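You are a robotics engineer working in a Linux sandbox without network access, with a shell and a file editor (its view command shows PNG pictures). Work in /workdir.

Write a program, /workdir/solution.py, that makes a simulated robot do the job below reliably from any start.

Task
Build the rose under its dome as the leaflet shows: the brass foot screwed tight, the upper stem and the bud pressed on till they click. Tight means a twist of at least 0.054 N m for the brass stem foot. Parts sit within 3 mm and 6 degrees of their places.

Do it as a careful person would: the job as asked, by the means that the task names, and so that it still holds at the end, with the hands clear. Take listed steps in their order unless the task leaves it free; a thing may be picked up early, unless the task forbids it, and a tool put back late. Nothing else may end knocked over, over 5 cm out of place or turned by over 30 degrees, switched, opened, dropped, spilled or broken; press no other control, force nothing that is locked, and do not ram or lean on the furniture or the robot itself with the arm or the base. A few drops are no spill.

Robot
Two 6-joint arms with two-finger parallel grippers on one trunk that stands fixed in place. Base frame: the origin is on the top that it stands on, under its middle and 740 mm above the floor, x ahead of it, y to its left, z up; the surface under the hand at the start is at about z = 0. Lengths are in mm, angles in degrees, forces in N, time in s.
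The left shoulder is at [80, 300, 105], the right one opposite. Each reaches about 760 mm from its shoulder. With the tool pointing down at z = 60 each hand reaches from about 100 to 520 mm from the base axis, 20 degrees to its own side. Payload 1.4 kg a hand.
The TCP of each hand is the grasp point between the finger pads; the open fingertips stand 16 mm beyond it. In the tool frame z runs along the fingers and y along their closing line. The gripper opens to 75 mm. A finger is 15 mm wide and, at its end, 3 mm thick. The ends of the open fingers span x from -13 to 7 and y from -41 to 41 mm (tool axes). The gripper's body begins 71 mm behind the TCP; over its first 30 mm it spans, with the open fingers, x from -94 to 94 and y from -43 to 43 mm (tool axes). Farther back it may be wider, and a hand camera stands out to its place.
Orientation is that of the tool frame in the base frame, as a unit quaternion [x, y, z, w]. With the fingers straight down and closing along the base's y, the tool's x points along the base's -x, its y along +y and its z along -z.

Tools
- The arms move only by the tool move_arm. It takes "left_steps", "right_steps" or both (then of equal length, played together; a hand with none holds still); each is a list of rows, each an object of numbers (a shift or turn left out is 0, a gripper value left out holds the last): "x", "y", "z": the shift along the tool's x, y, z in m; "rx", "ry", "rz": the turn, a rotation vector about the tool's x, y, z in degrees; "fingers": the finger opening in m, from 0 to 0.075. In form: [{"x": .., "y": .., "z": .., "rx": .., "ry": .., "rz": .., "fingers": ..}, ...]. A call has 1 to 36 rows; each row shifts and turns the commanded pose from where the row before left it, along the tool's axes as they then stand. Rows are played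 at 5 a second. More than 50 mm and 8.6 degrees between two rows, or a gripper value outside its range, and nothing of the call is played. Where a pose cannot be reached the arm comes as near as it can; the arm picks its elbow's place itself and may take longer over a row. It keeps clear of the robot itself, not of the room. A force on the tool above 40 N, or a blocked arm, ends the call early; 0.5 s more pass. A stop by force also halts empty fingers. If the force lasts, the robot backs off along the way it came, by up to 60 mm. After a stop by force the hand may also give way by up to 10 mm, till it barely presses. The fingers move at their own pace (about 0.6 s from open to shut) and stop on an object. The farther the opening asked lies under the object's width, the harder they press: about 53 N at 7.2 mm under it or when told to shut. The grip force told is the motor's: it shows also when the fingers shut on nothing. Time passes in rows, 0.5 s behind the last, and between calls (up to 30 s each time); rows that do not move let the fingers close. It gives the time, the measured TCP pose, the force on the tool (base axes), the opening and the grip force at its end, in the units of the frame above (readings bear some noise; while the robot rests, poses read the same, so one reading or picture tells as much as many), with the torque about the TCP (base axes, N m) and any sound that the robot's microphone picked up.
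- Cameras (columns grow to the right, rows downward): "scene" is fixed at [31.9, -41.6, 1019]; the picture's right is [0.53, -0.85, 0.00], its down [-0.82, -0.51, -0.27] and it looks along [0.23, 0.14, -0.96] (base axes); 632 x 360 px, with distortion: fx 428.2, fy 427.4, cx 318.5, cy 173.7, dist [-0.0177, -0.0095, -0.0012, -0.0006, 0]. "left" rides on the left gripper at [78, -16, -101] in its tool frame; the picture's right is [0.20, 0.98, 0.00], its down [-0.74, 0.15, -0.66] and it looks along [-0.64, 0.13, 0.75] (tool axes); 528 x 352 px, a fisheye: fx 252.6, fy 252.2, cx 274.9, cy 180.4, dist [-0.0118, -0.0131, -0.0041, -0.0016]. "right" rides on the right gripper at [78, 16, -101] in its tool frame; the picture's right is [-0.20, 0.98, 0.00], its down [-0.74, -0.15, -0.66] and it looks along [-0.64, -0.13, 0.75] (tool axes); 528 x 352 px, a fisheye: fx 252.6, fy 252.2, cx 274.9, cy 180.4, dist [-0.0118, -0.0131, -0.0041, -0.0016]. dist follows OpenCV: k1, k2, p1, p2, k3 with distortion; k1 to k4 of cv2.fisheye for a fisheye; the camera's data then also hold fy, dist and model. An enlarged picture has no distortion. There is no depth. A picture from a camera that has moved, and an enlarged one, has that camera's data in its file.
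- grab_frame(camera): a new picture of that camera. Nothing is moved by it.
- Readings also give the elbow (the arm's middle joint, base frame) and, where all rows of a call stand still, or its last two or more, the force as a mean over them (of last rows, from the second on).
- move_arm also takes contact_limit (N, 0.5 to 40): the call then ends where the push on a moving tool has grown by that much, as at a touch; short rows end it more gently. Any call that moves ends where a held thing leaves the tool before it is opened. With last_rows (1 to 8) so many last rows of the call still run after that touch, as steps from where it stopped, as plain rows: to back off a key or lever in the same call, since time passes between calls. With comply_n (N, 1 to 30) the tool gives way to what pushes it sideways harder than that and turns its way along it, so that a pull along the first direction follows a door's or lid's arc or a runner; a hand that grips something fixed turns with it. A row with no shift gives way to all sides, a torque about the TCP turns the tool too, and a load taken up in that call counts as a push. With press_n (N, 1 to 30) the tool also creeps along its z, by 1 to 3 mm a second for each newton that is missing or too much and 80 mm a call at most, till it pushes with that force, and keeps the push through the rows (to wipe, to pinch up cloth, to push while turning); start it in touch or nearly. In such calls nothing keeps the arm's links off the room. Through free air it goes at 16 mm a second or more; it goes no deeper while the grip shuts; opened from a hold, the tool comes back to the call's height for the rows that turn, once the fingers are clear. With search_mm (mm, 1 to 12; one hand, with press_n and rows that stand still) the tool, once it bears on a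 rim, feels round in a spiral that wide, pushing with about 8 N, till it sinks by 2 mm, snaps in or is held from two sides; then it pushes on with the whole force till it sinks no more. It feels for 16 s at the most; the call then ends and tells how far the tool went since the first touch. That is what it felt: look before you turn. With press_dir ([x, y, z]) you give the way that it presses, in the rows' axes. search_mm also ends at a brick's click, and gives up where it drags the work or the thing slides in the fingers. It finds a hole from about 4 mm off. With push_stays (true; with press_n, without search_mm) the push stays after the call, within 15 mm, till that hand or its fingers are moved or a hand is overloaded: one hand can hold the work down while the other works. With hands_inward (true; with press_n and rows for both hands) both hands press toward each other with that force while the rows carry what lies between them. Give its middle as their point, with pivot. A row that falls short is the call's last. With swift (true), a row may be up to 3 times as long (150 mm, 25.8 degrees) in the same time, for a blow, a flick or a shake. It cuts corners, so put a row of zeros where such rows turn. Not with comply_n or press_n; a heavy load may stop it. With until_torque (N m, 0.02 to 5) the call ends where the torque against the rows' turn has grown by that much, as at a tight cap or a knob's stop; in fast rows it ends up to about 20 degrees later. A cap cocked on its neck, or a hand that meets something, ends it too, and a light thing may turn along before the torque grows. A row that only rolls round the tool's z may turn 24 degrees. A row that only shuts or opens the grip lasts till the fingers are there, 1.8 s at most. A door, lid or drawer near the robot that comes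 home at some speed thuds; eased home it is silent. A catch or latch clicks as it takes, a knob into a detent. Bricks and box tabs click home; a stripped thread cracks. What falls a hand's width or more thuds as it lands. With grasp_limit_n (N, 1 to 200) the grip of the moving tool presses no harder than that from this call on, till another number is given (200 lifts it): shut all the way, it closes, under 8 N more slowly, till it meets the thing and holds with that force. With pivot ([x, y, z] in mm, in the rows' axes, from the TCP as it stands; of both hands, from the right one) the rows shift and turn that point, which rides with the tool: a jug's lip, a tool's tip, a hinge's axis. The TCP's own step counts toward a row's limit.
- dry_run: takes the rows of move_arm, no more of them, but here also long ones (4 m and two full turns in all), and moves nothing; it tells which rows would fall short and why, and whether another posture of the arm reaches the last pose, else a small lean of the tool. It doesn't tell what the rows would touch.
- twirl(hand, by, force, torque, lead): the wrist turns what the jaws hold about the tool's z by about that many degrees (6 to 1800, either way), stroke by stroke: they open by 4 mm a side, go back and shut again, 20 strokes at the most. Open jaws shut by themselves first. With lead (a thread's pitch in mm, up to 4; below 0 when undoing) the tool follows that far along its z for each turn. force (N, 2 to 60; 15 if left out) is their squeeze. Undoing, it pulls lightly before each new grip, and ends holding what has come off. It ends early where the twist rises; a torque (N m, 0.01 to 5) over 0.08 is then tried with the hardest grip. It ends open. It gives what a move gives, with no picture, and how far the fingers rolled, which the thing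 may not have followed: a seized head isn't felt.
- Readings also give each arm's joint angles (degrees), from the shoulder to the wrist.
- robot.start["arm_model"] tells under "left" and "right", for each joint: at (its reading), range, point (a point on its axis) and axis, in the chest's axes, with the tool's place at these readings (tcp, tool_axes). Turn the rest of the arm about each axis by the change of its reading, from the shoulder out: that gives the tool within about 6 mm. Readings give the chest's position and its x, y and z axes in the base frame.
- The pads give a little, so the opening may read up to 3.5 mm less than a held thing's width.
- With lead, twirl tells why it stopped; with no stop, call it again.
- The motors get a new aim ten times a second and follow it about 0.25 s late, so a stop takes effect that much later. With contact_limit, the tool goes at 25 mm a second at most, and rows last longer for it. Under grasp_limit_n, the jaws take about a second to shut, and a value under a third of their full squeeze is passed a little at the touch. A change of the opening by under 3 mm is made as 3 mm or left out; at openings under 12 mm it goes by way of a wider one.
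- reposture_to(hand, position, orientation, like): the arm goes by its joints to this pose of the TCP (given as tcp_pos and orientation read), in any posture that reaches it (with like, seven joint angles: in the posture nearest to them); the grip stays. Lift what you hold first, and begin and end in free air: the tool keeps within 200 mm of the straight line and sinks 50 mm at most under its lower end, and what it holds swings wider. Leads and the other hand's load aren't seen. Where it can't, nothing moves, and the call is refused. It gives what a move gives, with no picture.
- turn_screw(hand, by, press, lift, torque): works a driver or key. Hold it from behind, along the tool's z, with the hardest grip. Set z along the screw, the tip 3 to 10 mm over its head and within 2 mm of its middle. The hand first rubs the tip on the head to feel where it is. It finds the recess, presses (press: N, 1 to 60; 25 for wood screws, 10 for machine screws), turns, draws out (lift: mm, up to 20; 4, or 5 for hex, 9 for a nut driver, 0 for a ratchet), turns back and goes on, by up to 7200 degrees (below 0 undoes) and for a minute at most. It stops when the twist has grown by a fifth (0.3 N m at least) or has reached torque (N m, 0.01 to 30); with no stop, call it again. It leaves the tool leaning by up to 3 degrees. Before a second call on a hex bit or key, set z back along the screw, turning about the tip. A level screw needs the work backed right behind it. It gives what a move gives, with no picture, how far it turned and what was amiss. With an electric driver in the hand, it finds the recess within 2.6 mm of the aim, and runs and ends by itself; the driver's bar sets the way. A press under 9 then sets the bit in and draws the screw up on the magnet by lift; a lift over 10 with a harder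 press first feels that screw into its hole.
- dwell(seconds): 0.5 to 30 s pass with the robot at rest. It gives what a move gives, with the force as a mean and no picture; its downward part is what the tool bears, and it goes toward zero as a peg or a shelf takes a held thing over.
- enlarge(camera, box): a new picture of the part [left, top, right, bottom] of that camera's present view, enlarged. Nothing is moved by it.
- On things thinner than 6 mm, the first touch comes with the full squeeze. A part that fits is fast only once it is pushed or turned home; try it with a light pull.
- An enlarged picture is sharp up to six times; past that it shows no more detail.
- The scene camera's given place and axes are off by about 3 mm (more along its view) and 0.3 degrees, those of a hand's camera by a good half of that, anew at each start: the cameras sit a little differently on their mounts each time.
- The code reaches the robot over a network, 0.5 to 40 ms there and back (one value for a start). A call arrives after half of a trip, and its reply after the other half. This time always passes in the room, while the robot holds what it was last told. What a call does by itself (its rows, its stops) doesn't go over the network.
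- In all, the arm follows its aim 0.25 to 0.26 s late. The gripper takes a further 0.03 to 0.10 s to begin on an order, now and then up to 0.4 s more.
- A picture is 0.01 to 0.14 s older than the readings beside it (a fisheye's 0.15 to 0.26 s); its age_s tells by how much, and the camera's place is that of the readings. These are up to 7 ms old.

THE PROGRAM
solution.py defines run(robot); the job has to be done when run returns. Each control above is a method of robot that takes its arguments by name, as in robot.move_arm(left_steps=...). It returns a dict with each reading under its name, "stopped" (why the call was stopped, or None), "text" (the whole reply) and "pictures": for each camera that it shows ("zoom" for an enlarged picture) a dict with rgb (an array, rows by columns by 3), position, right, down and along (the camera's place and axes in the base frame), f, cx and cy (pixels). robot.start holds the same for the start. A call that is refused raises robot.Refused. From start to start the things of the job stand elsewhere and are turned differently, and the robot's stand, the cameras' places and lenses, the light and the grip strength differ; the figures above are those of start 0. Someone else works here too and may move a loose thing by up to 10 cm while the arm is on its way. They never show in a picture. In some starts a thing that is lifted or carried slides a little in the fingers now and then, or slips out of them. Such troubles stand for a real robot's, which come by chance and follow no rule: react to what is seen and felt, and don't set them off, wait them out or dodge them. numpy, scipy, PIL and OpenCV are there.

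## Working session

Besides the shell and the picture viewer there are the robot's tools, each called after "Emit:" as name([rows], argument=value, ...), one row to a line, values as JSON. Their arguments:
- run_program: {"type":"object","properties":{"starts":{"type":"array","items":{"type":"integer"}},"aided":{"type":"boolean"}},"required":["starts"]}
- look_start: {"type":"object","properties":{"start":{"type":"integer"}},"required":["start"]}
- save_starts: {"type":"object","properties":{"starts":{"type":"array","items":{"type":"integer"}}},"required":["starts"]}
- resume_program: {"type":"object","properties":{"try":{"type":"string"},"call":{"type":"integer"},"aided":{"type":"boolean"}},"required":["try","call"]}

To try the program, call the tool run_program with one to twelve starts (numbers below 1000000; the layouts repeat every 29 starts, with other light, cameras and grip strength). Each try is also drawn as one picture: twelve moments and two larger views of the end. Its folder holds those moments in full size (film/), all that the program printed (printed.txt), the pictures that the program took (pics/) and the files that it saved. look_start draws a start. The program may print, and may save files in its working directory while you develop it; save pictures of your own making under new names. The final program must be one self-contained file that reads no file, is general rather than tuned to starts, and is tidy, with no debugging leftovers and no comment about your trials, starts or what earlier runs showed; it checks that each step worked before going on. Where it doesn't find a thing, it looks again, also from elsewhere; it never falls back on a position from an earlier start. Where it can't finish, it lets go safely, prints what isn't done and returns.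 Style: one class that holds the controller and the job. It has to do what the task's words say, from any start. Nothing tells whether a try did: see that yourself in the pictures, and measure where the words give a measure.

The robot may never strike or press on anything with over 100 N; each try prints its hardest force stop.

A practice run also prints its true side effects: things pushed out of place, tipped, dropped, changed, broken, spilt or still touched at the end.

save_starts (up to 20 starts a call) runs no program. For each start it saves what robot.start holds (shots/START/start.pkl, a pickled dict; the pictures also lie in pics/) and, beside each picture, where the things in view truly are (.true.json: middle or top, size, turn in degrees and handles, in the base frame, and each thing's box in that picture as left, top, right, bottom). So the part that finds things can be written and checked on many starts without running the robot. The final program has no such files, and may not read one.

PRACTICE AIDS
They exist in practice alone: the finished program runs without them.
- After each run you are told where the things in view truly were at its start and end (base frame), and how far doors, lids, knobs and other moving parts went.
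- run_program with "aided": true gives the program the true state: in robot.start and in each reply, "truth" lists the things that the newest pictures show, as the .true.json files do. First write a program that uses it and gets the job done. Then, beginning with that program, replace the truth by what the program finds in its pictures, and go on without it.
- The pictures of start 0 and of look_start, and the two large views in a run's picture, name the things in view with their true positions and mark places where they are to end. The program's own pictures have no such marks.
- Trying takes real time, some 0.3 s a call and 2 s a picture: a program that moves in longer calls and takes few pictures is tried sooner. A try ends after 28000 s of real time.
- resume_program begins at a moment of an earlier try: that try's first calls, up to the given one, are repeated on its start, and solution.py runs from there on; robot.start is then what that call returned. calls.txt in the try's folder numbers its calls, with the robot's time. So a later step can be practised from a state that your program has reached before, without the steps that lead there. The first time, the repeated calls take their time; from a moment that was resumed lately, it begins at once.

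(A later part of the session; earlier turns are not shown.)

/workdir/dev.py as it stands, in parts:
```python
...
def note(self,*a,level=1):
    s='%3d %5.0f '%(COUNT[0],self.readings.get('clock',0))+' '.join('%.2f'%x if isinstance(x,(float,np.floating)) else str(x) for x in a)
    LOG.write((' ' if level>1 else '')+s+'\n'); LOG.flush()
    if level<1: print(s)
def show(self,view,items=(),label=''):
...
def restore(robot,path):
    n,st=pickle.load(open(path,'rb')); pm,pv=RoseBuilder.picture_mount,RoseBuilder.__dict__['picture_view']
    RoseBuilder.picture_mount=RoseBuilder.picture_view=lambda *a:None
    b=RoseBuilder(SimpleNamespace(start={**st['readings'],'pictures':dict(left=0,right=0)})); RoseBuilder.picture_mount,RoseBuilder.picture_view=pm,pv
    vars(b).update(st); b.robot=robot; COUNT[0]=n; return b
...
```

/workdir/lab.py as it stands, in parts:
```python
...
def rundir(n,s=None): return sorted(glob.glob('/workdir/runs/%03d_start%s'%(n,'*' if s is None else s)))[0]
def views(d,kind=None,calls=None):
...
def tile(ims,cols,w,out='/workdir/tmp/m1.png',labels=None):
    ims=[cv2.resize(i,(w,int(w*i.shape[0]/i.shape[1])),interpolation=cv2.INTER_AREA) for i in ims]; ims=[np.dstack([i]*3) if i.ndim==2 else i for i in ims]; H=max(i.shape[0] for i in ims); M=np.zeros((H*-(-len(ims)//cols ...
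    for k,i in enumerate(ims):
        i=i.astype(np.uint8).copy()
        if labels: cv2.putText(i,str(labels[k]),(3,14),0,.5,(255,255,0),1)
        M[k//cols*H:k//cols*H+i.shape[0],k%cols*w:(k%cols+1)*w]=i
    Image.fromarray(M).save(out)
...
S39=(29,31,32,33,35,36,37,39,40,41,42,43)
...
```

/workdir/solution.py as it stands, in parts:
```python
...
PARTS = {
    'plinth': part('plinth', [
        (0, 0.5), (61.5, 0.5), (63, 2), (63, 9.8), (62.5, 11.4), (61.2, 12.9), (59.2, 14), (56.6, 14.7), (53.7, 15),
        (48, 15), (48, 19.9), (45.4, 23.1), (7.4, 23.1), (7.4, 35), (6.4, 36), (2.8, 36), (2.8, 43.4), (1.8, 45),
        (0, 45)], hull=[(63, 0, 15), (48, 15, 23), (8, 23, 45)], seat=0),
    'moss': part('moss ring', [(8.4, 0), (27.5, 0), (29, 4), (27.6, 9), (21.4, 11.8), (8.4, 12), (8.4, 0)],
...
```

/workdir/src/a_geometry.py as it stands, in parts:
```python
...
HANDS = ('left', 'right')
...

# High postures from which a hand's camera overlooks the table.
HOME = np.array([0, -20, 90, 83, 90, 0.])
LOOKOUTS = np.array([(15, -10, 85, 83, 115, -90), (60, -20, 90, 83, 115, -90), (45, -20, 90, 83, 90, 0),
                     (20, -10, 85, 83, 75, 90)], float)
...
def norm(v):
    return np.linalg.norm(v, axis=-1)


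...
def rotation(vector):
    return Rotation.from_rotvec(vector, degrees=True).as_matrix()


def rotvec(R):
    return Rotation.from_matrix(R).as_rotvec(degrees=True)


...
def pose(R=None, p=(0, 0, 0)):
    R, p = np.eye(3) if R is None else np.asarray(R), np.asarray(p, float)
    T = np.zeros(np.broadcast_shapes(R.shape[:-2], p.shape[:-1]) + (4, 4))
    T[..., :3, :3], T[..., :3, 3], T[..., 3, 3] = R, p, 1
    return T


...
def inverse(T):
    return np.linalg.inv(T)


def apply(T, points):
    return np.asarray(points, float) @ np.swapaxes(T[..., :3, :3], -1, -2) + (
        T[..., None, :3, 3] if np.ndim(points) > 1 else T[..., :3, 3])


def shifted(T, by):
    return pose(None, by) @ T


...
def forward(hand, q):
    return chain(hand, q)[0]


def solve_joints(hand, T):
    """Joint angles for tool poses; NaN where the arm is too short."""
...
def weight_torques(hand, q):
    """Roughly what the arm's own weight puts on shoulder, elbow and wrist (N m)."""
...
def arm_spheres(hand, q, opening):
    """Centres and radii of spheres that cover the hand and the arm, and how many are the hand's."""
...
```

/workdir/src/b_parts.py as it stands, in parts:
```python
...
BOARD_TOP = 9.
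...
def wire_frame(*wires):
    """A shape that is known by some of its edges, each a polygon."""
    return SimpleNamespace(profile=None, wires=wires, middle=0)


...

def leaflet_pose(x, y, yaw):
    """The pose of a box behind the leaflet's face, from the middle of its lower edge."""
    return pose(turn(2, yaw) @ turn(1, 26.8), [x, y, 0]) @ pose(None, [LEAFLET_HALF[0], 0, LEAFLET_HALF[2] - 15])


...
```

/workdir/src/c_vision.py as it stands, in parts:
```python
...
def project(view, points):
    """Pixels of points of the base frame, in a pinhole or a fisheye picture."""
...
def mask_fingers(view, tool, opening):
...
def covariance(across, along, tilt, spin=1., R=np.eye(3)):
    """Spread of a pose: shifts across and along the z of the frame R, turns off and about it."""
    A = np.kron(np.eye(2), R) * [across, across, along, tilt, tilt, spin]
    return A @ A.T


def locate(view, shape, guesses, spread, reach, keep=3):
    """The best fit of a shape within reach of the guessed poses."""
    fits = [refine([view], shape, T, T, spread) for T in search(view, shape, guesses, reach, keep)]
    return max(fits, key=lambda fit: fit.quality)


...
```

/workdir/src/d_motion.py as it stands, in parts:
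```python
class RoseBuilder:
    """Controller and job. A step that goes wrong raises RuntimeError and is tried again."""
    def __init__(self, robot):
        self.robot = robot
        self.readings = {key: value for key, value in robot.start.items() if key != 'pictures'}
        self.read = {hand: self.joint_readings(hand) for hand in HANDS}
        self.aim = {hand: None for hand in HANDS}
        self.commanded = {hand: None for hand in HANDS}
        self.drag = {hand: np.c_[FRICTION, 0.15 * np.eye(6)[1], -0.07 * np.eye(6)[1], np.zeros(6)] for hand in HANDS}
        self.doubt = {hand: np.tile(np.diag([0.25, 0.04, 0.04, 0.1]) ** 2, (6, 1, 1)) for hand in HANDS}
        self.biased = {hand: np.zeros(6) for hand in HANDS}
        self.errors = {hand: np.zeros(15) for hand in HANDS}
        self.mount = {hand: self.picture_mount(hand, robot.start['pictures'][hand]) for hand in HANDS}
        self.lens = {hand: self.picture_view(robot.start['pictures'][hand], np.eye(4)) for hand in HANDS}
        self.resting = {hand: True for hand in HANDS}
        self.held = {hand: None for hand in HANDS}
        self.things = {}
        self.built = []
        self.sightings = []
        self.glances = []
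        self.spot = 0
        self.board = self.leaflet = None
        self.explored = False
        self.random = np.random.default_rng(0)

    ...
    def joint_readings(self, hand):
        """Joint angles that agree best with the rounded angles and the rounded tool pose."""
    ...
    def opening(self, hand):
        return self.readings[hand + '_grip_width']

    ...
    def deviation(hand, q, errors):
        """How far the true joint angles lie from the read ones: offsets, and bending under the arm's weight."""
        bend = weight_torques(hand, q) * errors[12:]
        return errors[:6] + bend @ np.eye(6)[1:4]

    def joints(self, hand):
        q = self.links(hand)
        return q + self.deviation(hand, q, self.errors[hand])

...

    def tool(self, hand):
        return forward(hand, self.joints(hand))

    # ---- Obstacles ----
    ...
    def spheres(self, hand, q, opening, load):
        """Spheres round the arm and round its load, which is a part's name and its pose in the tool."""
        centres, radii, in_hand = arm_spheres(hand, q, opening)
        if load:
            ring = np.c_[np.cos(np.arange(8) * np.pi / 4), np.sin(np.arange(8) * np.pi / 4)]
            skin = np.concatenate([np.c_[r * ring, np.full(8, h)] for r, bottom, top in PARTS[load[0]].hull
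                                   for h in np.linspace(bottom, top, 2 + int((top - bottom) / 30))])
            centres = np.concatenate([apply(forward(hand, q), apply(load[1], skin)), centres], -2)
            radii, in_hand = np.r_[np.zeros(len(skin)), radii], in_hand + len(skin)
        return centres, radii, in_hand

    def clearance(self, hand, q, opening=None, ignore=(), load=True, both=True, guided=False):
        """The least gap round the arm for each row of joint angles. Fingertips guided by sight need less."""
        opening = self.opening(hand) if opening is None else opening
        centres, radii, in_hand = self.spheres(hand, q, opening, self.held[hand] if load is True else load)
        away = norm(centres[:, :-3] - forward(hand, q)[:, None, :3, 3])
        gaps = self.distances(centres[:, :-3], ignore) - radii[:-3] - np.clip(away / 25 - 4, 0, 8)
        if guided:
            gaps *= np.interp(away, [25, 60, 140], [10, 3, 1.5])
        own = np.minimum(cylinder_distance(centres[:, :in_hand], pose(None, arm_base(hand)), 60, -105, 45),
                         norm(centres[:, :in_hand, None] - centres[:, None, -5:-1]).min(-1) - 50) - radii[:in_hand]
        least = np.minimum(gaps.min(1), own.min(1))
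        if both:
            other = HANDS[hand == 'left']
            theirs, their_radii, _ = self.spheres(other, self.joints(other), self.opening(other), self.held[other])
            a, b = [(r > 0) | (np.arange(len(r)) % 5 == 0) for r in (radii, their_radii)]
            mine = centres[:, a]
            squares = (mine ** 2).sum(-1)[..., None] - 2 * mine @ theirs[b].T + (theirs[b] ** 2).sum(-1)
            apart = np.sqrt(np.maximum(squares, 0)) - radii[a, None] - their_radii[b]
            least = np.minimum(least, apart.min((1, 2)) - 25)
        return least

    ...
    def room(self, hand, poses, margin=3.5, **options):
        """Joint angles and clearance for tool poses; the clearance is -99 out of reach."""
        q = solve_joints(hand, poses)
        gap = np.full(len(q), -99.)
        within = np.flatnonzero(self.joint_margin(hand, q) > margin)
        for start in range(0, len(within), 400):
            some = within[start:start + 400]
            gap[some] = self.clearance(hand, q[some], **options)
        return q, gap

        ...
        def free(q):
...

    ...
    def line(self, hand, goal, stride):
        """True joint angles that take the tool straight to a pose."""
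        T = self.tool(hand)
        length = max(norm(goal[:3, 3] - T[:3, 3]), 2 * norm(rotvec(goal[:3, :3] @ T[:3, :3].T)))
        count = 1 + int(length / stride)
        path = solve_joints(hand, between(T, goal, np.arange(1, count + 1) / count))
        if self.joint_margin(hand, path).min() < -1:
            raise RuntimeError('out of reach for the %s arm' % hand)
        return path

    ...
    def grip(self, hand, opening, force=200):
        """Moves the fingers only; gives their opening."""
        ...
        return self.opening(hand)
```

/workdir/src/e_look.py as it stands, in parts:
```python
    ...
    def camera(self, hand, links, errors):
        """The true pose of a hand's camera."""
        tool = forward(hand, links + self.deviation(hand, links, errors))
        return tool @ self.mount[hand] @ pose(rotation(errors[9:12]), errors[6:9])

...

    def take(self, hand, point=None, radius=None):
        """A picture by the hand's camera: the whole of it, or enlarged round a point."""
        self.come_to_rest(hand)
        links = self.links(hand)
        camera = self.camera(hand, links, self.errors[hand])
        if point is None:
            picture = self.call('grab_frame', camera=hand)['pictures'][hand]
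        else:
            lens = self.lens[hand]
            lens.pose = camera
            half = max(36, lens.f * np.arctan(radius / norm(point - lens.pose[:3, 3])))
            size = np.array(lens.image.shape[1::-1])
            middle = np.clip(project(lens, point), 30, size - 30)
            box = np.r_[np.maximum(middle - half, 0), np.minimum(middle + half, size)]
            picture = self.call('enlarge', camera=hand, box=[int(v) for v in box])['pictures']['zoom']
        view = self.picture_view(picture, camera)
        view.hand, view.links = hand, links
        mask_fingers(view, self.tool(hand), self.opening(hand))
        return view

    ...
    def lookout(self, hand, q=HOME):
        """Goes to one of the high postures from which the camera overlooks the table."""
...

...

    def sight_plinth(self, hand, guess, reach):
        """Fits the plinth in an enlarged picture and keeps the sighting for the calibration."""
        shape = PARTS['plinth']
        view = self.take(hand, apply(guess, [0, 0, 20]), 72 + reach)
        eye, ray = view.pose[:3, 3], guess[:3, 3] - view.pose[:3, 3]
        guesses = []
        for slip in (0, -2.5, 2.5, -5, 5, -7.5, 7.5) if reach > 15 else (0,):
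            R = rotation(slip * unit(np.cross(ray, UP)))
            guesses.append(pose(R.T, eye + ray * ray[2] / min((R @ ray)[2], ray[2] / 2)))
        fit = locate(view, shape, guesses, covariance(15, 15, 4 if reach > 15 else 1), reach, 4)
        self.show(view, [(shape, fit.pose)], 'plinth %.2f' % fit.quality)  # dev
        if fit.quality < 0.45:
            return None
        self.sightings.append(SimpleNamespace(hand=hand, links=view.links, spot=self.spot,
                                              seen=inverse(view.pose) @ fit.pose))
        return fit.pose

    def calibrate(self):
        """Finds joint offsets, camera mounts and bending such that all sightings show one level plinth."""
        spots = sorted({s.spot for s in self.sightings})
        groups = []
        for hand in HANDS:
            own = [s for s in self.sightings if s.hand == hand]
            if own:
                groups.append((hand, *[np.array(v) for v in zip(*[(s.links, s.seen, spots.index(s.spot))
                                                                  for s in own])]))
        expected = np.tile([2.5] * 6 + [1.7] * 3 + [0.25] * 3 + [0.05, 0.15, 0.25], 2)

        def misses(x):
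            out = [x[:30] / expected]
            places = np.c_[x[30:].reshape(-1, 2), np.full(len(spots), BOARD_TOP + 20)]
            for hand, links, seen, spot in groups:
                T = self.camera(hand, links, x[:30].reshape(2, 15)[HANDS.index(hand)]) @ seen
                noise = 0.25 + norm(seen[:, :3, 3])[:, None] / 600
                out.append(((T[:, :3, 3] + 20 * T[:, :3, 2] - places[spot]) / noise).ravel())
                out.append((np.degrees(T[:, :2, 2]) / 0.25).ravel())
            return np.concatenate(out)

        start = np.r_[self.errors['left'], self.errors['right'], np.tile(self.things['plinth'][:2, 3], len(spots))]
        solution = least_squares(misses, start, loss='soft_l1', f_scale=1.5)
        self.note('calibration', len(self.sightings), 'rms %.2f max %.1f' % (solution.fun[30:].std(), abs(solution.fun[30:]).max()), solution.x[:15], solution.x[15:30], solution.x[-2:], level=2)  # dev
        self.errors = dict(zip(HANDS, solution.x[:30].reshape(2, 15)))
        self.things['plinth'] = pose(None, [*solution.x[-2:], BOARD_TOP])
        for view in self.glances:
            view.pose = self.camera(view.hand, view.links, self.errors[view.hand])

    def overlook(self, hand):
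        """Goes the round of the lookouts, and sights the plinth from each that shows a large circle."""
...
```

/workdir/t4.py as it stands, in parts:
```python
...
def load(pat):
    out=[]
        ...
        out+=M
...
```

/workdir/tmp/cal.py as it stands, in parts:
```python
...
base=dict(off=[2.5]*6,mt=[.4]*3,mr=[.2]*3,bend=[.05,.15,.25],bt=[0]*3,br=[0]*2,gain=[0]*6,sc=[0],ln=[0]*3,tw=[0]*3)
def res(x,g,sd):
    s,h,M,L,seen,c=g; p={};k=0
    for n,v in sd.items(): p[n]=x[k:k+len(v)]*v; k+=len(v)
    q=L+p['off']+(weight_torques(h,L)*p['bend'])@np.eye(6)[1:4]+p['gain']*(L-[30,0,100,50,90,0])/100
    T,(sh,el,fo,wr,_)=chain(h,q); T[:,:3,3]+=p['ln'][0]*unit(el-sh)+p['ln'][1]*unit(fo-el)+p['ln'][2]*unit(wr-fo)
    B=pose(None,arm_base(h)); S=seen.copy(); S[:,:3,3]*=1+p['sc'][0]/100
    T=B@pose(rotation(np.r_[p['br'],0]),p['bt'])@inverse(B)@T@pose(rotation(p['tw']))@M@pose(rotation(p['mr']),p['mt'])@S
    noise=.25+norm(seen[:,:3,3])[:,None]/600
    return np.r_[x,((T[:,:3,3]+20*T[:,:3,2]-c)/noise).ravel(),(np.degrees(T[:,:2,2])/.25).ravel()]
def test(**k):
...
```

```bash
cd /workdir; cat > tmp/a.py <<'E'
import sys; sys.path.insert(0,'/workdir/tmp')
from cal import *
test(bt=[3]*3,br=[.5]*2); test(bt=[3]*3,sc=[.5]); test(bt=[3]*3,gain=[.5]*6)
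X=test(bt=[5]*3,br=[.3,1],sc=[.5])
for g,x in zip(G,X): print(g[0],g[1][0],len(g[3]),'off',x[:6],'bend',x[12:15],'bt',x[15:18],'br',x[18:20],'sc',x[26:27])
E
python tmp/a.py
```

```text
88 rms 0.61  bt mean [-1.15  0.08 -0.04] sd [3.32 4.21 1.18] br mean [ 0.05 -0.66] sd [0.27 0.27]
99 rms 0.85  bt mean [-0.2  -0.06 -0.16] sd [3.29 3.93 1.18] sc mean [-0.56] sd [0.23]
102 rms 0.79  bt mean [-1.15 -0.11 -0.09] sd [3.2  4.1  1.25] gain mean [-0.04  0.17  0.37 -0.02  0.06  0.  ] sd [0.23 0.2  0.28 0.22 0.27 0.12]
82 rms 0.50  bt mean [-0.56  0.05 -0.79] sd [3.67 4.09 1.25] br mean [ 0.03 -0.76] sd [0.15 0.27] sc mean [-0.52] sd [0.18]
29 l 7 off [ 0.21  0.7  -0.38 -1.45 -1.86  1.75] bend [-0.    0.13 -0.02] bt [-2.35  4.71 -0.08] br [ 0.26 -1.21] sc [-0.75]
29 r 7 off [ 0.03  0.58 -0.27  0.84  1.45  0.51] bend [0.03 0.07 0.34] bt [ 1.03  1.81 -1.95] br [-0.16 -1.07] sc [-0.58]
31 l 8 off [-0.47  0.16  0.54 -0.21 -1.53 -1.34] bend [ 0.04 -0.03 -0.12] bt [-0.41  0.97 -0.53] br [ 0.15 -0.61] sc [-0.63]
31 r 7 off [-0.57  0.6   0.67 -0.5  -0.8   1.25] bend [0.02 0.01 0.17] bt [-0.54 -1.47 -0.51] br [-0.03 -0.93] sc [-0.51]
32 l 5 off [ 0.54  0.65  0.55  0.66  2.39 -1.08] bend [ 0.01 -0.01  0.02] bt [ 2.41 -3.72 -0.23] br [ 0.07 -1.25] sc [-0.36]
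32 r 5 off [ 1.02 -0.18  0.04 -1.11  1.6   0.8 ] bend [ 0.05  0.02 -0.21] bt [-2.61 -2.71  1.  ] br [ 0.01 -0.24] sc [-0.19]
33 l 8 off [-1.68  0.29  0.34  2.46 -1.5  -1.02] bend [ 0.   -0.05  0.24] bt [ 3.36 -3.09 -3.43] br [ 0.14 -0.51] sc [-0.62]
33 r 8 off [ 0.28  0.42 -0.32  1.42  1.79 -4.35] bend [0.02 0.08 0.11] bt [ 4.76  4.91 -1.11] br [-0.16 -0.62] sc [-0.58]
35 l 7 off [ 0.23  0.07 -0.14  0.15  0.54 -0.26] bend [0.03 0.   0.14] bt [ 0.04 -0.16 -2.35] br [ 0.22 -0.65] sc [-0.58]
35 r 8 off [-0.36  0.3   0.24 -0.85 -2.24 -2.36] bend [0.02 0.05 0.05] bt [-1.74 -2.41  0.54] br [-0.19 -0.89] sc [-0.54]
36 l 7 off [ 0.55  0.15 -0.1   1.4   3.18 -3.39] bend [0.02 0.07 0.19] bt [ 4.15 -6.17 -1.02] br [ 0.21 -0.65] sc [-0.23]
36 r 8 off [-0.02  0.47  0.44 -0.17  0.48  3.23] bend [ 0.02 -0.04  0.08] bt [-1.38 -1.42 -0.18] br [-0.02 -0.64] sc [-0.64]
37 l 8 off [ 1.73  0.46 -0.22 -3.55  0.18 -0.15] bend [0.02 0.05 0.19] bt [-5.71  6.58 -0.53] br [ 0.01 -0.86] sc [-0.66]
37 r 8 off [-1.49  0.64  0.97  3.11  0.77 -0.99] bend [ 0.03 -0.06  0.12] bt [ 5.37  6.37 -3.47] br [ 0.11 -1.1 ] sc [-0.94]
39 l 8 off [ 0.54  0.52 -0.2  -2.6  -1.14  1.57] bend [0.01 0.07 0.09] bt [-6.24  6.2  -0.1 ] br [ 0.14 -0.84] sc [-0.62]
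39 r 8 off [ 1.29  0.31 -0.46 -2.18  0.47 -0.26] bend [0.04 0.   0.29] bt [-4.17 -5.06 -0.6 ] br [-0.15 -0.53] sc [-0.62]
40 l 8 off [-1.03  1.06 -0.3   1.85 -1.2   0.39] bend [0.01 0.08 0.13] bt [ 3.49 -2.1  -1.58] br [ 0.15 -1.15] sc [-0.5]
40 r 8 off [ 0.2   0.22 -0.21 -1.45 -0.52  3.08] bend [0.03 0.04 0.27] bt [-5.12 -4.7  -0.47] br [ 0.1  -0.48] sc [-0.41]
41 l 8 off [ 0.07  0.32  0.01 -0.65  0.02  1.9 ] bend [0.03 0.05 0.13] bt [-1.49  2.08 -0.92] br [ 0.16 -0.77] sc [-0.59]
41 r 8 off [ 1.64 -0.32  0.24 -3.48  1.08  2.52] bend [0.02 0.02 0.06] bt [-7.14 -6.29  1.33] br [-0.07 -0.22] sc [-0.58]
42 l 3 off [ 0.7   0.55 -0.59 -0.32  1.59  3.42] bend [0.04 0.09 0.02] bt [-2.15  3.09 -0.47] br [ 0.06 -0.81] sc [-0.17]
42 r 5 off [ 0.6   0.65 -0.3  -0.07  1.98  3.99] bend [0.   0.02 0.03] bt [-3.33 -1.63  0.72] br [-0.14 -0.82] sc [-0.31]
43 l 8 off [ 0.07  0.04  0.3  -0.14  0.06 -2.13] bend [ 0.03  0.05 -0.1 ] bt [ 0.82 -1.05 -0.18] br [ 0.09 -0.49] sc [-0.6]
43 r 7 off [-2.47  0.4   0.52  4.62 -0.47 -1.6 ] bend [ 0.04 -0.03  0.22] bt [ 5.48  6.38 -2.94] br [-0.32 -0.9 ] sc [-0.38]
```

```bash
cd /workdir; python - <<'E'
s=open('tmp/cal.py').read()
s=s.replace("    T=B@pose(rotation(np.r_[p['br'],0]),p['bt'])@inverse(B)@T@","""    q0=np.array([0.7,25,75,80,90,0.]); W=B@pose(rotation(np.r_[p['br']+MEAN['br'],0]))@inverse(B); d=forward(h,q0)[:3,3]-(W@forward(h,q0+p['off']+(weight_torques(h,q0)*(p['bend']+MEAN['bend']))@np.eye(6)[1:4]))[:3,3]
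    T=pose(None,p['bt']+MEAN['bt']+MEAN['k']*d)@W@T@""")
s=s.replace("(weight_torques(h,L)*p['bend'])","(weight_torques(h,L)*(p['bend']+MEAN['bend']))").replace("1+p['sc'][0]/100","1+(p['sc'][0]+MEAN['sc'])/100")
s=s.replace("def res(","MEAN=dict(br=np.zeros(2),bend=np.zeros(3),bt=np.zeros(3),k=1,sc=0)\ndef res(")
open('tmp/cal.py','w').write(s)
E
cat > tmp/a.py <<'E'
import sys; sys.path.insert(0,'/workdir/tmp')
from cal import *
test(bt=[2]*3,br=[.3,1],sc=[.5],off=[2.5]*6,bend=[.05,.15,.25])
base.update(off=[.5,.5,.5,2.5,2.5,2.5]); MEAN.update(sc=-.52)
test(bt=[2]*3,br=[.3,1],sc=[.2],off=base['off'],bend=[.05,.15,.25])
test(bt=[2]*3,br=[0,0],sc=[.2],off=base['off'],bend=[.05,.15,.25])
MEAN.update(br=np.array([0,-.75]),bend=np.array([.03,.04,.15]))
X=test(bt=[2]*3,br=[.2,.3],sc=[.2],off=base['off'],bend=[.03,.08,.2],mt=[.5]*3,mr=[.2]*3)
for g,x in zip(G,X): print(g[0],g[1][0],len(g[3]),'off',x[:6],'bend',x[12:15],'bt',x[15:18],'br',x[18:20],'sc',x[26:27])
E
python tmp/a.py
```

```text
78 rms 0.50  off mean [ 0.25  0.37  0.05 -0.08  0.26  0.24] sd [0.47 0.3  0.42 1.93 1.42 2.17] bend mean [0.03 0.03 0.1 ] sd [0.01 0.05 0.13] bt mean [ 0.05 -0.09 -0.08] sd [0.19 0.56 0.7 ] br mean [ 0.03 -0.76] sd [0.14 0.27] sc mean [-0.53] sd [0.17]
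69 rms 0.51  off mean [ 0.14  0.26  0.05 -0.07  0.25  0.23] sd [0.27 0.2  0.18 1.95 1.4  2.17] bend mean [0.03 0.04 0.1 ] sd [0.01 0.04 0.13] bt mean [-0.35 -0.21 -0.11] sd [0.72 0.69 0.7 ] br mean [ 0.03 -0.73] sd [0.17 0.25] sc mean [-0.07] sd [0.06]
87 rms 0.86  off mean [ 0.19 -0.12 -0.01 -0.12  0.47 -0.23] sd [0.28 0.15 0.24 1.92 1.43 2.18] bend mean [0.03 0.08 0.05] sd [0.03 0.07 0.17] bt mean [-0.37 -0.27 -1.8 ] sd [0.78 0.95 1.53] br mean [0. 0.] sd [0. 0.] sc mean [-0.07] sd [0.09]
65 rms 0.51  off mean [ 0.13  0.27  0.03 -0.1   0.26  0.23] sd [0.28 0.17 0.18 1.95 1.41 2.18] mt mean [-0.   -0.01 -0.19] sd [0.08 0.13 0.19] mr mean [-0.13  0.01  0.01] sd [0.05 0.03 0.05] bend mean [0.01 0.   0.02] sd [0.01 0.02 0.09] bt mean [-0.29 -0.21 -0.39] sd [0.73 0.67 0.61] br mean [ 0.02 -0.02] sd [0.12 0.2 ] sc mean [-0.05] sd [0.07]
29 l 7 off [-0.34  0.6  -0.17 -1.52 -1.86  1.68] bend [-0.01  0.05 -0.07] bt [ 0.2  -1.48  0.5 ] br [ 0.22 -0.4 ] sc [-0.19]
29 r 7 off [ 0.4   0.44 -0.13  0.82  1.46  0.48] bend [0.01 0.02 0.21] bt [-0.9  -0.44  0.08] br [-0.14 -0.27] sc [-0.1]
31 l 8 off [-0.14  0.18  0.21 -0.18 -1.55 -1.32] bend [ 0.02 -0.03 -0.18] bt [ 0.52 -0.2  -1.04] br [0.15 0.1 ] sc [-0.03]
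31 r 7 off [-0.22  0.31  0.38 -0.45 -0.78  1.29] bend [0.   0.04 0.07] bt [ 0.7  -0.46 -1.62] br [-0.12 -0.12] sc [0.01]
32 l 5 off [ 0.43  0.42  0.04  0.89  2.35 -1.32] bend [0.01 0.   0.05] bt [-1.27  0.22  0.11] br [ 0.06 -0.34] sc [-0.08]
32 r 5 off [ 0.46 -0.06 -0.08 -1.06  1.63  1.05] bend [ 0.02 -0.02 -0.17] bt [-1.02 -0.84 -0.74] br [0.   0.34] sc [0.05]
33 l 8 off [-0.29  0.14  0.13  2.52 -1.48 -1.01] bend [-0.01 -0.03  0.09] bt [ 0.91  0.48 -0.53] br [0.08 0.19] sc [-0.09]
33 r 8 off [ 0.35  0.3  -0.11  1.39  1.78 -4.33] bend [0.   0.02 0.02] bt [-0.75 -1.42  0.23] br [-0.14  0.1 ] sc [-0.11]
35 l 7 off [ 0.19  0.08 -0.14  0.14  0.53 -0.28] bend [ 0.01 -0.03  0.03] bt [-0.4   0.07 -0.19] br [0.12 0.02] sc [-0.07]
35 r 8 off [-0.22  0.27  0.16 -0.88 -2.25 -2.41] bend [ 0.    0.02 -0.01] bt [0.7  0.52 0.26] br [-0.16 -0.12] sc [-0.05]
36 l 7 off [ 0.73  0.07  0.1   1.42  3.22 -3.37] bend [0.   0.02 0.02] bt [-1.55  1.46  0.74] br [0.1  0.05] sc [0.09]
36 r 8 off [ 0.18  0.39  0.14 -0.14  0.45  3.26] bend [ 0.01 -0.03 -0.03] bt [-0.6  -0.14 -0.86] br [-0.07  0.08] sc [-0.05]
37 l 8 off [ 0.04  0.31 -0.12 -3.58  0.17 -0.14] bend [-0.    0.    0.09] bt [ 0.05  0.35 -0.99] br [ 0.07 -0.09] sc [-0.09]
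37 r 8 off [ 0.38  0.44  0.37  3.24  0.76 -0.96] bend [ 0.01 -0.    0.01] bt [-0.69 -1.04 -0.88] br [ 0.03 -0.28] sc [-0.21]
39 l 8 off [-0.23  0.4  -0.13 -2.62 -1.13  1.57] bend [-0.01  0.02  0.01] bt [ 0.7  -0.48 -0.95] br [ 0.16 -0.06] sc [-0.06]
39 r 8 off [ 0.17  0.25 -0.35 -2.2   0.47 -0.23] bend [ 0.01 -0.04  0.17] bt [-0.32 -0.36 -0.58] br [-0.13  0.16] sc [-0.09]
40 l 8 off [-0.03  0.53  0.    1.85 -1.14  0.31] bend [0.   0.03 0.01] bt [ 0.15 -0.58 -0.29] br [ 0.17 -0.2 ] sc [-0.03]
40 r 8 off [-0.    0.21 -0.14 -1.48 -0.56  3.16] bend [ 0.   -0.    0.13] bt [-0.01  0.66 -0.85] br [0.06 0.17] sc [0.03]
41 l 8 off [ 0.03  0.23  0.02 -0.65  0.03  1.9 ] bend [0.01 0.01 0.03] bt [-0.01  0.11 -0.76] br [ 0.14 -0.02] sc [-0.05]
41 r 8 off [ 0.14 -0.08 -0.   -3.49  1.05  2.59] bend [-0.   -0.   -0.02] bt [-0.48 -0.03 -0.18] br [-0.02  0.35] sc [-0.02]
42 l 3 off [ 0.43  0.29 -0.01 -0.69  1.47  3.43] bend [0.01 0.03 0.02] bt [-0.87  0.15 -0.71] br [ 0.11 -0.12] sc [-0.]
42 r 5 off [ 0.39  0.41 -0.06 -0.35  1.93  3.94] bend [ 0.01 -0.    0.06] bt [-1.89 -0.72  0.54] br [-0.12 -0.05] sc [-0.06]
43 l 8 off [ 0.11  0.05  0.27 -0.15  0.03 -2.09] bend [ 0.01  0.01 -0.16] bt [-0.31  0.16 -1.01] br [0.1  0.18] sc [-0.06]
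43 r 7 off [ 0.09  0.31  0.32  4.66 -0.44 -1.62] bend [ 0.02 -0.02  0.07] bt [ 0.2  -0.98  0.41] br [-0.2  -0.13] sc [0.02]
```

```bash
cd /workdir
python - <<'E'
s=open('src/a_geometry.py').read()
s=s.replace('''
# High postures''','''
# What the readings don't tell, as usual values and spreads: joint offsets, shift and turn of the camera,
# bending of shoulder, elbow and wrist under weight, shift and lean of the arm's base.
USUAL_ERRORS = np.r_[0.15, 0.3, np.zeros(10), 0.035, 0.04, 0.17, -0.3, 0, -0.4, 0, -0.77]
ERROR_SPREAD = np.r_[0.35, 0.25, 0.25, [2.5] * 3, [0.4] * 3, [0.2] * 3, 0.02, 0.05, 0.15, [1.] * 3, 0.18, 0.25]

# High postures''')
open('src/a_geometry.py','w').write(s)
s=open('src/b_parts.py').read()
s=s.replace('''

def leaflet_pose(''','''

# The outer and the back edge of a finger that is wide open.
FINGER_EDGES = ([(6.07, 53.18, -31.45), (5.9, 45.13, -11.86), (5.56, 40.7, 14), (5.68, 40, 15.85), (5.69, 38.7, 15.85)],
                [(-19.72, 37.68, -0.34), (-44.52, 39.36, -27.66)])
FINGERS = wire_frame(*[np.array(edge) * [1, side, 1] for edge in FINGER_EDGES for side in (1, -1)])


def leaflet_pose(''')
open('src/b_parts.py','w').write(s)
s=open('src/d_motion.py').read()
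s=s.replace("        self.errors = {hand: np.zeros(15) for hand in HANDS}\n","""        self.first = dict(self.read)
        self.errors = {hand: USUAL_ERRORS for hand in HANDS}
        self.base = {hand: self.base_pose(hand, USUAL_ERRORS) for hand in HANDS}
""")
s=s.replace("* errors[12:]","* errors[12:15]")
s=s.replace('''    def joints(self, hand):''','''    def base_pose(self, hand, errors):
        """Where the arm truly stands, counted from where the fingertips were read at the start."""
        q, lean = self.first[hand], pose(rotation([*errors[18:], 0]))
        tips = (lean @ forward(hand, q + self.deviation(hand, q, errors)))[:3, 3]
        return shifted(lean, forward(hand, q)[:3, 3] + errors[15:18] - tips)

    def joints(self, hand):''')
s=s.replace('''    def tool(self, hand):
        return forward(hand, self.joints(hand))
''','''    def tool(self, hand, q=None):
        """The true pose of the tool, now or at true joint angles."""
        return self.base[hand] @ forward(hand, self.joints(hand) if q is None else q)

    def solve(self, hand, poses):
        return solve_joints(hand, inverse(self.base[hand]) @ poses)
''')
s=s.replace("        centres, radii, in_hand = arm_spheres(hand, q, opening)\n","        centres, radii, in_hand = arm_spheres(hand, q, opening)\n        centres = apply(self.base[hand], centres)\n")
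s=s.replace("apply(forward(hand, q), apply(load[1], skin))","apply(self.tool(hand, q), apply(load[1], skin))").replace("centres[:, :-3] - forward(hand, q)[:, None, :3, 3]","centres[:, :-3] - self.tool(hand, q)[:, None, :3, 3]")
s=s.replace("q = solve_joints(hand, poses)\n        gap","q = self.solve(hand, poses)\n        gap").replace("path = solve_joints(hand, between","path = self.solve(hand, between")
open('src/d_motion.py','w').write(s)
s=open('src/e_look.py').read()
s=s.replace("tool = forward(hand, links + self.deviation(hand, links, errors))","tool = self.base_pose(hand, errors) @ forward(hand, links + self.deviation(hand, links, errors))")
a=s.index("        expected = np.tile([2.5]"); b=s.index("        for view in self.glances:")
s=s[:a]+'''
        def misses(x):
            errors = dict(zip(HANDS, USUAL_ERRORS + x[:40].reshape(2, 20) * ERROR_SPREAD))
            places = np.c_[x[40:].reshape(-1, 2), np.full(len(spots), BOARD_TOP + 20)]
            out = [x[:40]]
            for hand, links, seen, spot in groups:
                T = self.camera(hand, links, errors[hand]) @ seen
                noise = 0.2 + norm(seen[:, :3, 3])[:, None] / 700
                out.append(((T[:, :3, 3] + 20 * T[:, :3, 2] - places[spot]) / noise).ravel())
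                out.append((np.degrees(T[:, :2, 2]) / 0.2).ravel())
            return np.concatenate(out)

        start = np.r_[np.zeros(40), np.tile(self.things['plinth'][:2, 3], len(spots))]
        x = least_squares(misses, least_squares(misses, start, max_nfev=4).x, loss='soft_l1', f_scale=2, ftol=1e-4).x
        self.note('calibration', len(self.sightings), 'rms %.2f max %.1f' % (misses(x)[40:].std(), abs(misses(x)[40:]).max()), x[3:6] * 2.5, x[23:26] * 2.5, x[-2:], level=2)  # dev
        self.errors = dict(zip(HANDS, USUAL_ERRORS + x[:40].reshape(2, 20) * ERROR_SPREAD))
        self.base = {hand: self.base_pose(hand, self.errors[hand]) for hand in HANDS}
        self.things['plinth'] = pose(None, [*x[-2:], BOARD_TOP])
'''+s[b:]
s=s.replace('''    def sight_plinth(''','''    def measure_mount(self, hand):
        """Finds the camera's place on the hand from the outline of the open fingers."""
        self.grip(hand, 75)
        for q in (HOME, *LOOKOUTS):
            self.lookout(hand, q)
            view = self.take(hand, apply(self.tool(hand), [0, 0, 4]), 52, fingers=True)
            fit = locate(view, FINGERS, [self.tool(hand)], covariance(2.5, 2.5, 0.15, 0.15), 6)
            self.show(view, [(FINGERS, fit.pose)], 'fingers %.2f' % fit.quality)  # dev
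            if fit.quality > 0.6:
                self.mount[hand] = inverse(fit.pose) @ view.pose
                break
        self.grip(hand, 30)

    def sight_plinth(''')
s=s.replace("def take(self, hand, point=None, radius=None):","def take(self, hand, point=None, radius=None, fingers=False):").replace("        mask_fingers(view, self.tool(hand), self.opening(hand))\n","        if not fingers:\n            mask_fingers(view, self.tool(hand), self.opening(hand))\n")
open('src/e_look.py','w').write(s)
for f in ('f_handle',):
    s=open('src/%s.py'%f).read(); s=s.replace("solve_joints(hand,","self.solve(hand,"); open('src/%s.py'%f,'w').write(s)
E
grep -n "solve_joints\|forward(" src/[d-g]*.py | cut -c1-150
cat > tmp/a.py <<'E'
exec(open('/workdir/lab.py').read())
D=pickle.load(open('/workdir/tmp/fing.pk','rb')); G=pickle.load(open('/workdir/tmp/G.pk','rb')); d=[]
for (s,vs),g in zip(D,G):
    v=vs[0]; v.edges=None; f=locate(v,FINGERS,[np.eye(4)],covariance(2.5,2.5,.15,.15),6); M=inverse(f.pose)@v.pose
    d.append(np.r_[f.quality,M[:3,3]-g[2][:3,3],rotvec(M[:3,:3]@g[2][:3,:3].T)])
d=np.array(d); print(d[:,0]); print(d.mean(0),d.std(0),abs(d).max(0))
E
python tmp/a.py
```

```text
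src/d_motion.py:43:        T, J = forward(hand, q), jacobian(hand, q)
src/d_motion.py:66:        tips = (lean @ forward(hand, q + self.deviation(hand, q, errors)))[:3, 3]
src/d_motion.py:67:        return shifted(lean, forward(hand, q)[:3, 3] + errors[15:18] - tips)
src/d_motion.py:79:        return self.base[hand] @ forward(hand, self.joints(hand) if q is None else q)
src/d_motion.py:82:        return solve_joints(hand, inverse(self.base[hand]) @ poses)
src/d_motion.py:199:        T = forward(hand, q)
src/d_motion.py:219:                T = forward(hand, np.linspace(last, aim, count + 1))
src/e_look.py:7:        return inverse(forward(hand, self.read[hand])) @ pose(R, picture['position'])
src/e_look.py:20:        tool = self.base_pose(hand, errors) @ forward(hand, links + self.deviation(hand, links, errors))
[0.89 0.93 0.9  0.91 0.94 0.95 0.72 0.84 0.89 0.94 0.93 0.95 0.98 0.93 0.89 0.91 0.95 0.96 0.81 0.95 0.74 0.87 0.93 0.81]
[ 0.9  -0.06  0.05 -0.01  0.02  0.    0.01] [0.07 0.08 0.31 0.12 0.08 0.04 0.12] [0.98 0.28 0.64 0.35 0.18 0.1  0.24]
```

```bash
cd /workdir; cat >> lab.py <<'E'
def load39(s,far=False):
    """builder with the new calibration + all views re-posed"""
    d=rundir(39,s); f=d+'/cp_cal.pk'; b=restore(None,f if os.path.exists(f) and not far else d+'/cp_far.pk'); tags=pickle.load(open(d+'/tags.pk','rb'))
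    r=pickle.load(open('/workdir/shots/%d/start.pkl'%(s-29),'rb')); keep=b.readings; b.readings=r; b.first={h:b.joint_readings(h) for h in HANDS}; b.readings=keep
    for g in pickle.load(open('/workdir/tmp/G.pk','rb')):
        if g[0]==s: b.mount[g[1]]=g[2]
    b.calibrate(); vs=views(d)
    for v in vs:
        v.tag=tags.get(v.call); v.pose=b.camera(v.hand,v.links,b.errors[v.hand]); v.tool=b.tool(v.hand,v.links+b.deviation(v.hand,v.links,b.errors[v.hand]))
        v.free[:]=0; v.free[3:-3,3:-3]=1; mask_fingers(v,v.tool,v.opening)
    b.glances=[v for v in vs if v.dist is not None]; b.truth0=b.glances[-1].truth
    return b,vs
E
cat > tmp/a.py <<'E'
exec(open('/workdir/lab.py').read())
for s in S39:
    for far in (True,False):
        t=time.time(); b,vs=load39(s,far); print(s,len(b.sightings),b.things['plinth'][:2,3]-b.truth['plinth']['centre'][:2],end='   ')
    t=time.time(); b.calibrate(); print('%.1fs'%(time.time()-t))
E
python tmp/a.py; grep calibration tmp/dev.log | awk 'NR%3==0' | cut -c1-150
```

```text
29 8 [-1.45  0.78]   29 14 [-0.62  0.92]   0.2s
31 9 [-2.02  0.08]   31 15 [-2.97  0.68]   0.2s
32 10 [1.39 0.32]   32 10 [1.39 0.32]   0.2s
33 10 [-0.4   1.05]   33 16 [-1.97  0.19]   0.2s
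35 9 [-2.66 -0.6 ]   35 15 [-1.83 -0.69]   0.2s
36 9 [ 1.2  -0.66]   36 15 [ 0.95 -0.7 ]   0.2s
37 10 [-1.3   0.85]   37 16 [-1.41  0.4 ]   0.3s
39 10 [-1.19  1.41]   39 16 [-1.88  0.8 ]   0.3s
40 10 [-0.7   0.35]   40 16 [-1.39  0.04]   0.3s
41 10 [-0.3  -0.35]   41 16 [-1.07 -0.07]   0.3s
42 8 [4.   0.43]   42 8 [4.   0.43]   0.3s
43 9 [-2.21  0.2 ]   43 15 [-1.41  0.7 ]   0.2s
  94   278 calibration 14 rms 0.90 max 2.9 [-1.53 -1.84  1.75] [0.83 1.48 0.54] [213.38   5.92]
  89   241 calibration 15 rms 0.72 max 2.7 [-0.21 -1.59 -1.27] [-0.45 -0.79  1.27] [287.03  72.68]
  58   137 calibration 10 rms 0.76 max 1.7 [ 0.76  2.37 -1.22] [-1.28  1.68  1.24] [275.39  12.32]
  89   240 calibration 16 rms 0.70 max 2.1 [ 2.55 -1.48 -1.03] [ 1.41  1.75 -4.32] [308.03 -49.81]
  90   233 calibration 15 rms 0.71 max 2.2 [ 0.12  0.59 -0.32] [-0.92 -2.22 -2.36] [260.17 -93.69]
  90   247 calibration 15 rms 0.63 max 2.5 [ 1.43  3.26 -3.35] [-0.17  0.39  3.28] [310.95 -50.7 ]
  91   245 calibration 16 rms 1.08 max 4.7 [-3.59  0.15 -0.11] [ 3.22  0.73 -0.95] [260.59  -1.6 ]
  89   241 calibration 16 rms 0.77 max 3.0 [-2.64 -1.17  1.6 ] [-2.25  0.45 -0.26] [293.12  51.8 ]
  94   267 calibration 16 rms 0.71 max 2.1 [ 1.89 -1.16  0.29] [-1.47 -0.58  3.15] [392.61  18.04]
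  91   240 calibration 16 rms 0.64 max 1.6 [-0.63  0.06  1.9 ] [-3.53  1.02  2.62] [303.93 -32.07]
  57   135 calibration 8 rms 0.53 max 1.5 [-0.35  1.71  3.61] [-0.47  2.13  4.07] [ 323.   -139.57]
  91   243 calibration 15 rms 0.93 max 3.3 [-0.14  0.05 -2.04] [ 4.67 -0.39 -1.59] [258.59  50.7 ]
```

```bash
cd /workdir; cat > tmp/a.py <<'E'
exec(open('/workdir/lab.py').read())
ALL={}
for s in S39:
    b,vs=load39(s); b.robot=None; ALL[s]=(vars(b),[v for v in vs if v.tag and not v.tag.startswith('fing')])
    for v in ALL[s][1]+b.glances: v.edges=None
    pickle.dump((vars(b),vs),open('/workdir/tmp/s%d.pk'%s,'wb'))
ims=[];lab=[]
for n in ('moss','leaf','cup','bud','foot','stem','dome'):
    for s in S39:
        if s in (32,42): continue
        v=[v for v in ALL[s][1] if v.tag==n]
        ims.append(cv2.resize(v[0].rgb,(190,190),interpolation=cv2.INTER_AREA) if v else np.zeros((190,190,3))); lab.append(s)
tile(ims,10,190,labels=lab)
E
python tmp/a.py; du -sh tmp
```

```text
2.4G	tmp
```

View /workdir/tmp/m1.png

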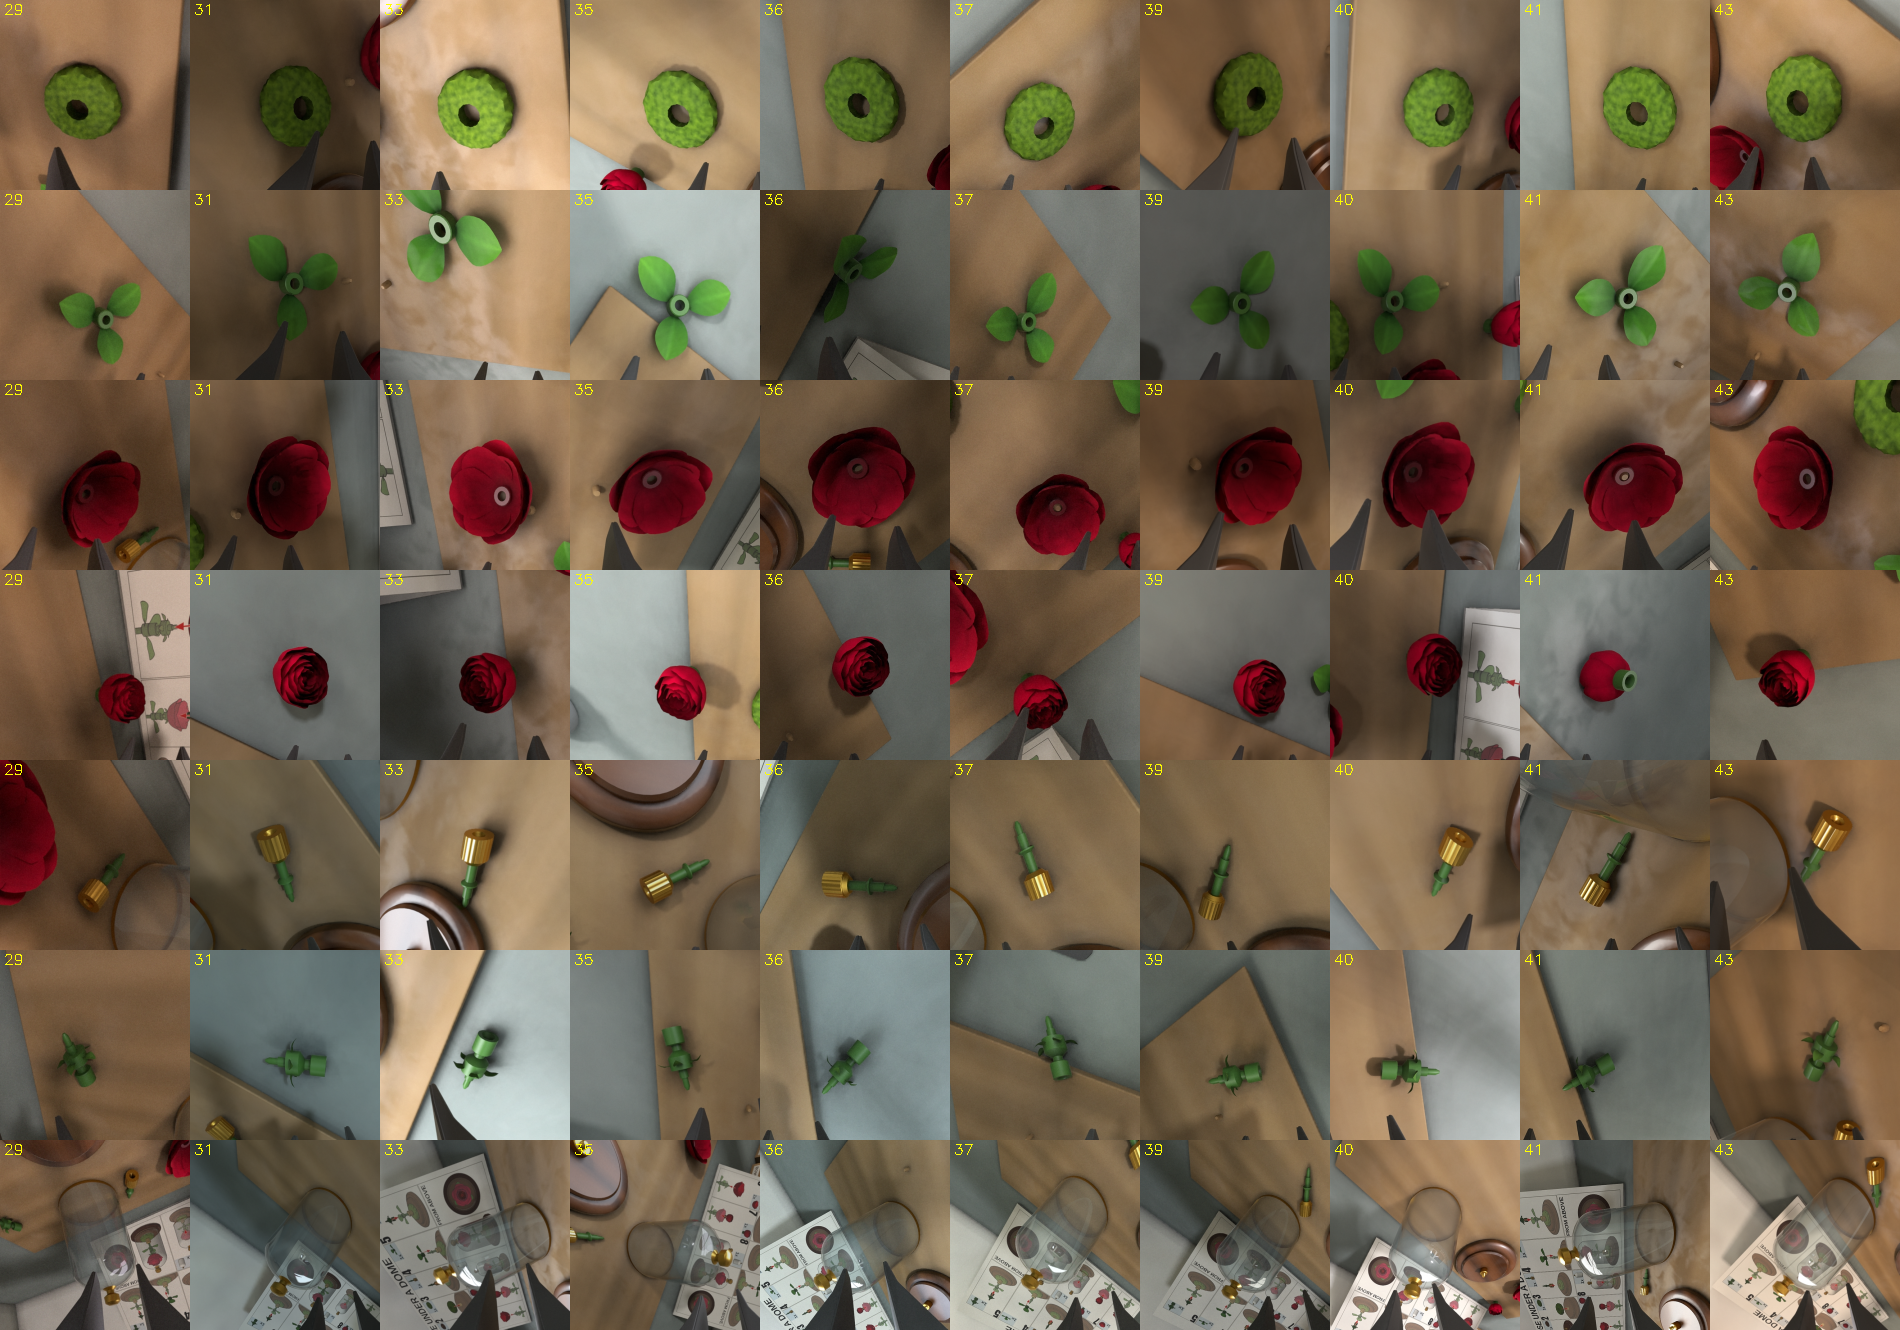

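```bash
cd /workdir; df -h . | tail -1; du -sh runs; cat >> lab.py <<'E'
def get39(s):
    st,vs=pickle.load(open('/workdir/tmp/s%d.pk'%s,'rb')); b=RoseBuilder.__new__(RoseBuilder); vars(b).update(st)
    for v in vs: v.image=cv2.GaussianBlur(np.sqrt(v.rgb.astype(np.float32)),(0,0),.8); v.free=v.free.astype(np.float32)
    return b,vs
E
cat > tmp/a.py <<'E'
exec(open('/workdir/lab.py').read())
P=[]
for s in S39:
    st,vs=pickle.load(open('/workdir/tmp/s%d.pk'%s,'rb'))
    for v in vs: v.image=None; v.free=v.free>.99
    pickle.dump((st,vs),open('/workdir/tmp/s%d.pk'%s,'wb'))
H=np.zeros((2,400,400)); rows=[]
for s in S39:
    b,vs=get39(s)
    for v in vs:
        if v.tag in PARTS and v.tag!='dome':
            c=cv2.GaussianBlur(v.rgb.astype(np.float32),(0,0),1.2)+6; a=np.log(c[...,1]/c[...,0])[v.free>.9]; e=np.log(c[...,1]/c[...,2])[v.free>.9]
            h=np.histogram2d(e,a,400,[[-1.2,2.4],[-2.6,1]])[0]; H[0]+=h
            px=project(v,np.array(v.truth[v.tag]['centre'],float)); V,U=np.indices(v.free.shape); m=(np.hypot(U-px[0],V-px[1])<9*v.f/norm(v.pose[:3,3]-v.truth[v.tag]['centre']))[v.free>.9]
            if v.tag in('moss','stem','foot'): H[1]+=np.histogram2d(e[m],a[m],400,[[-1.2,2.4],[-2.6,1]])[0]
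ims=[]
for h in H:
    im=cv2.applyColorMap(np.clip(np.log1p(h)*25,0,255).astype(np.uint8)[::-1],cv2.COLORMAP_INFERNO)[...,::-1]; im=cv2.resize(im,None,fx=2,fy=2)
    for t in np.arange(-2.5,2.4,.5):
        x=int((t+2.6)/3.6*800); y=int(800-(t+1.2)/3.6*800); cv2.line(im,(x,0),(x,800),(90,90,90),1); cv2.line(im,(0,y),(800,y),(90,90,90),1); cv2.putText(im,'%.1f'%t,(x,790),0,.4,(255,255,255)); cv2.putText(im,'%.1f'%t,(0,y),0,.4,(255,255,255))
    ims.append(im)
tile(ims,2,800)
E
python tmp/a.py; du -sh tmp
```

```text
/dev/vda        252G  5.5G   76G   7% /
1.7G	runs
837M	tmp
```

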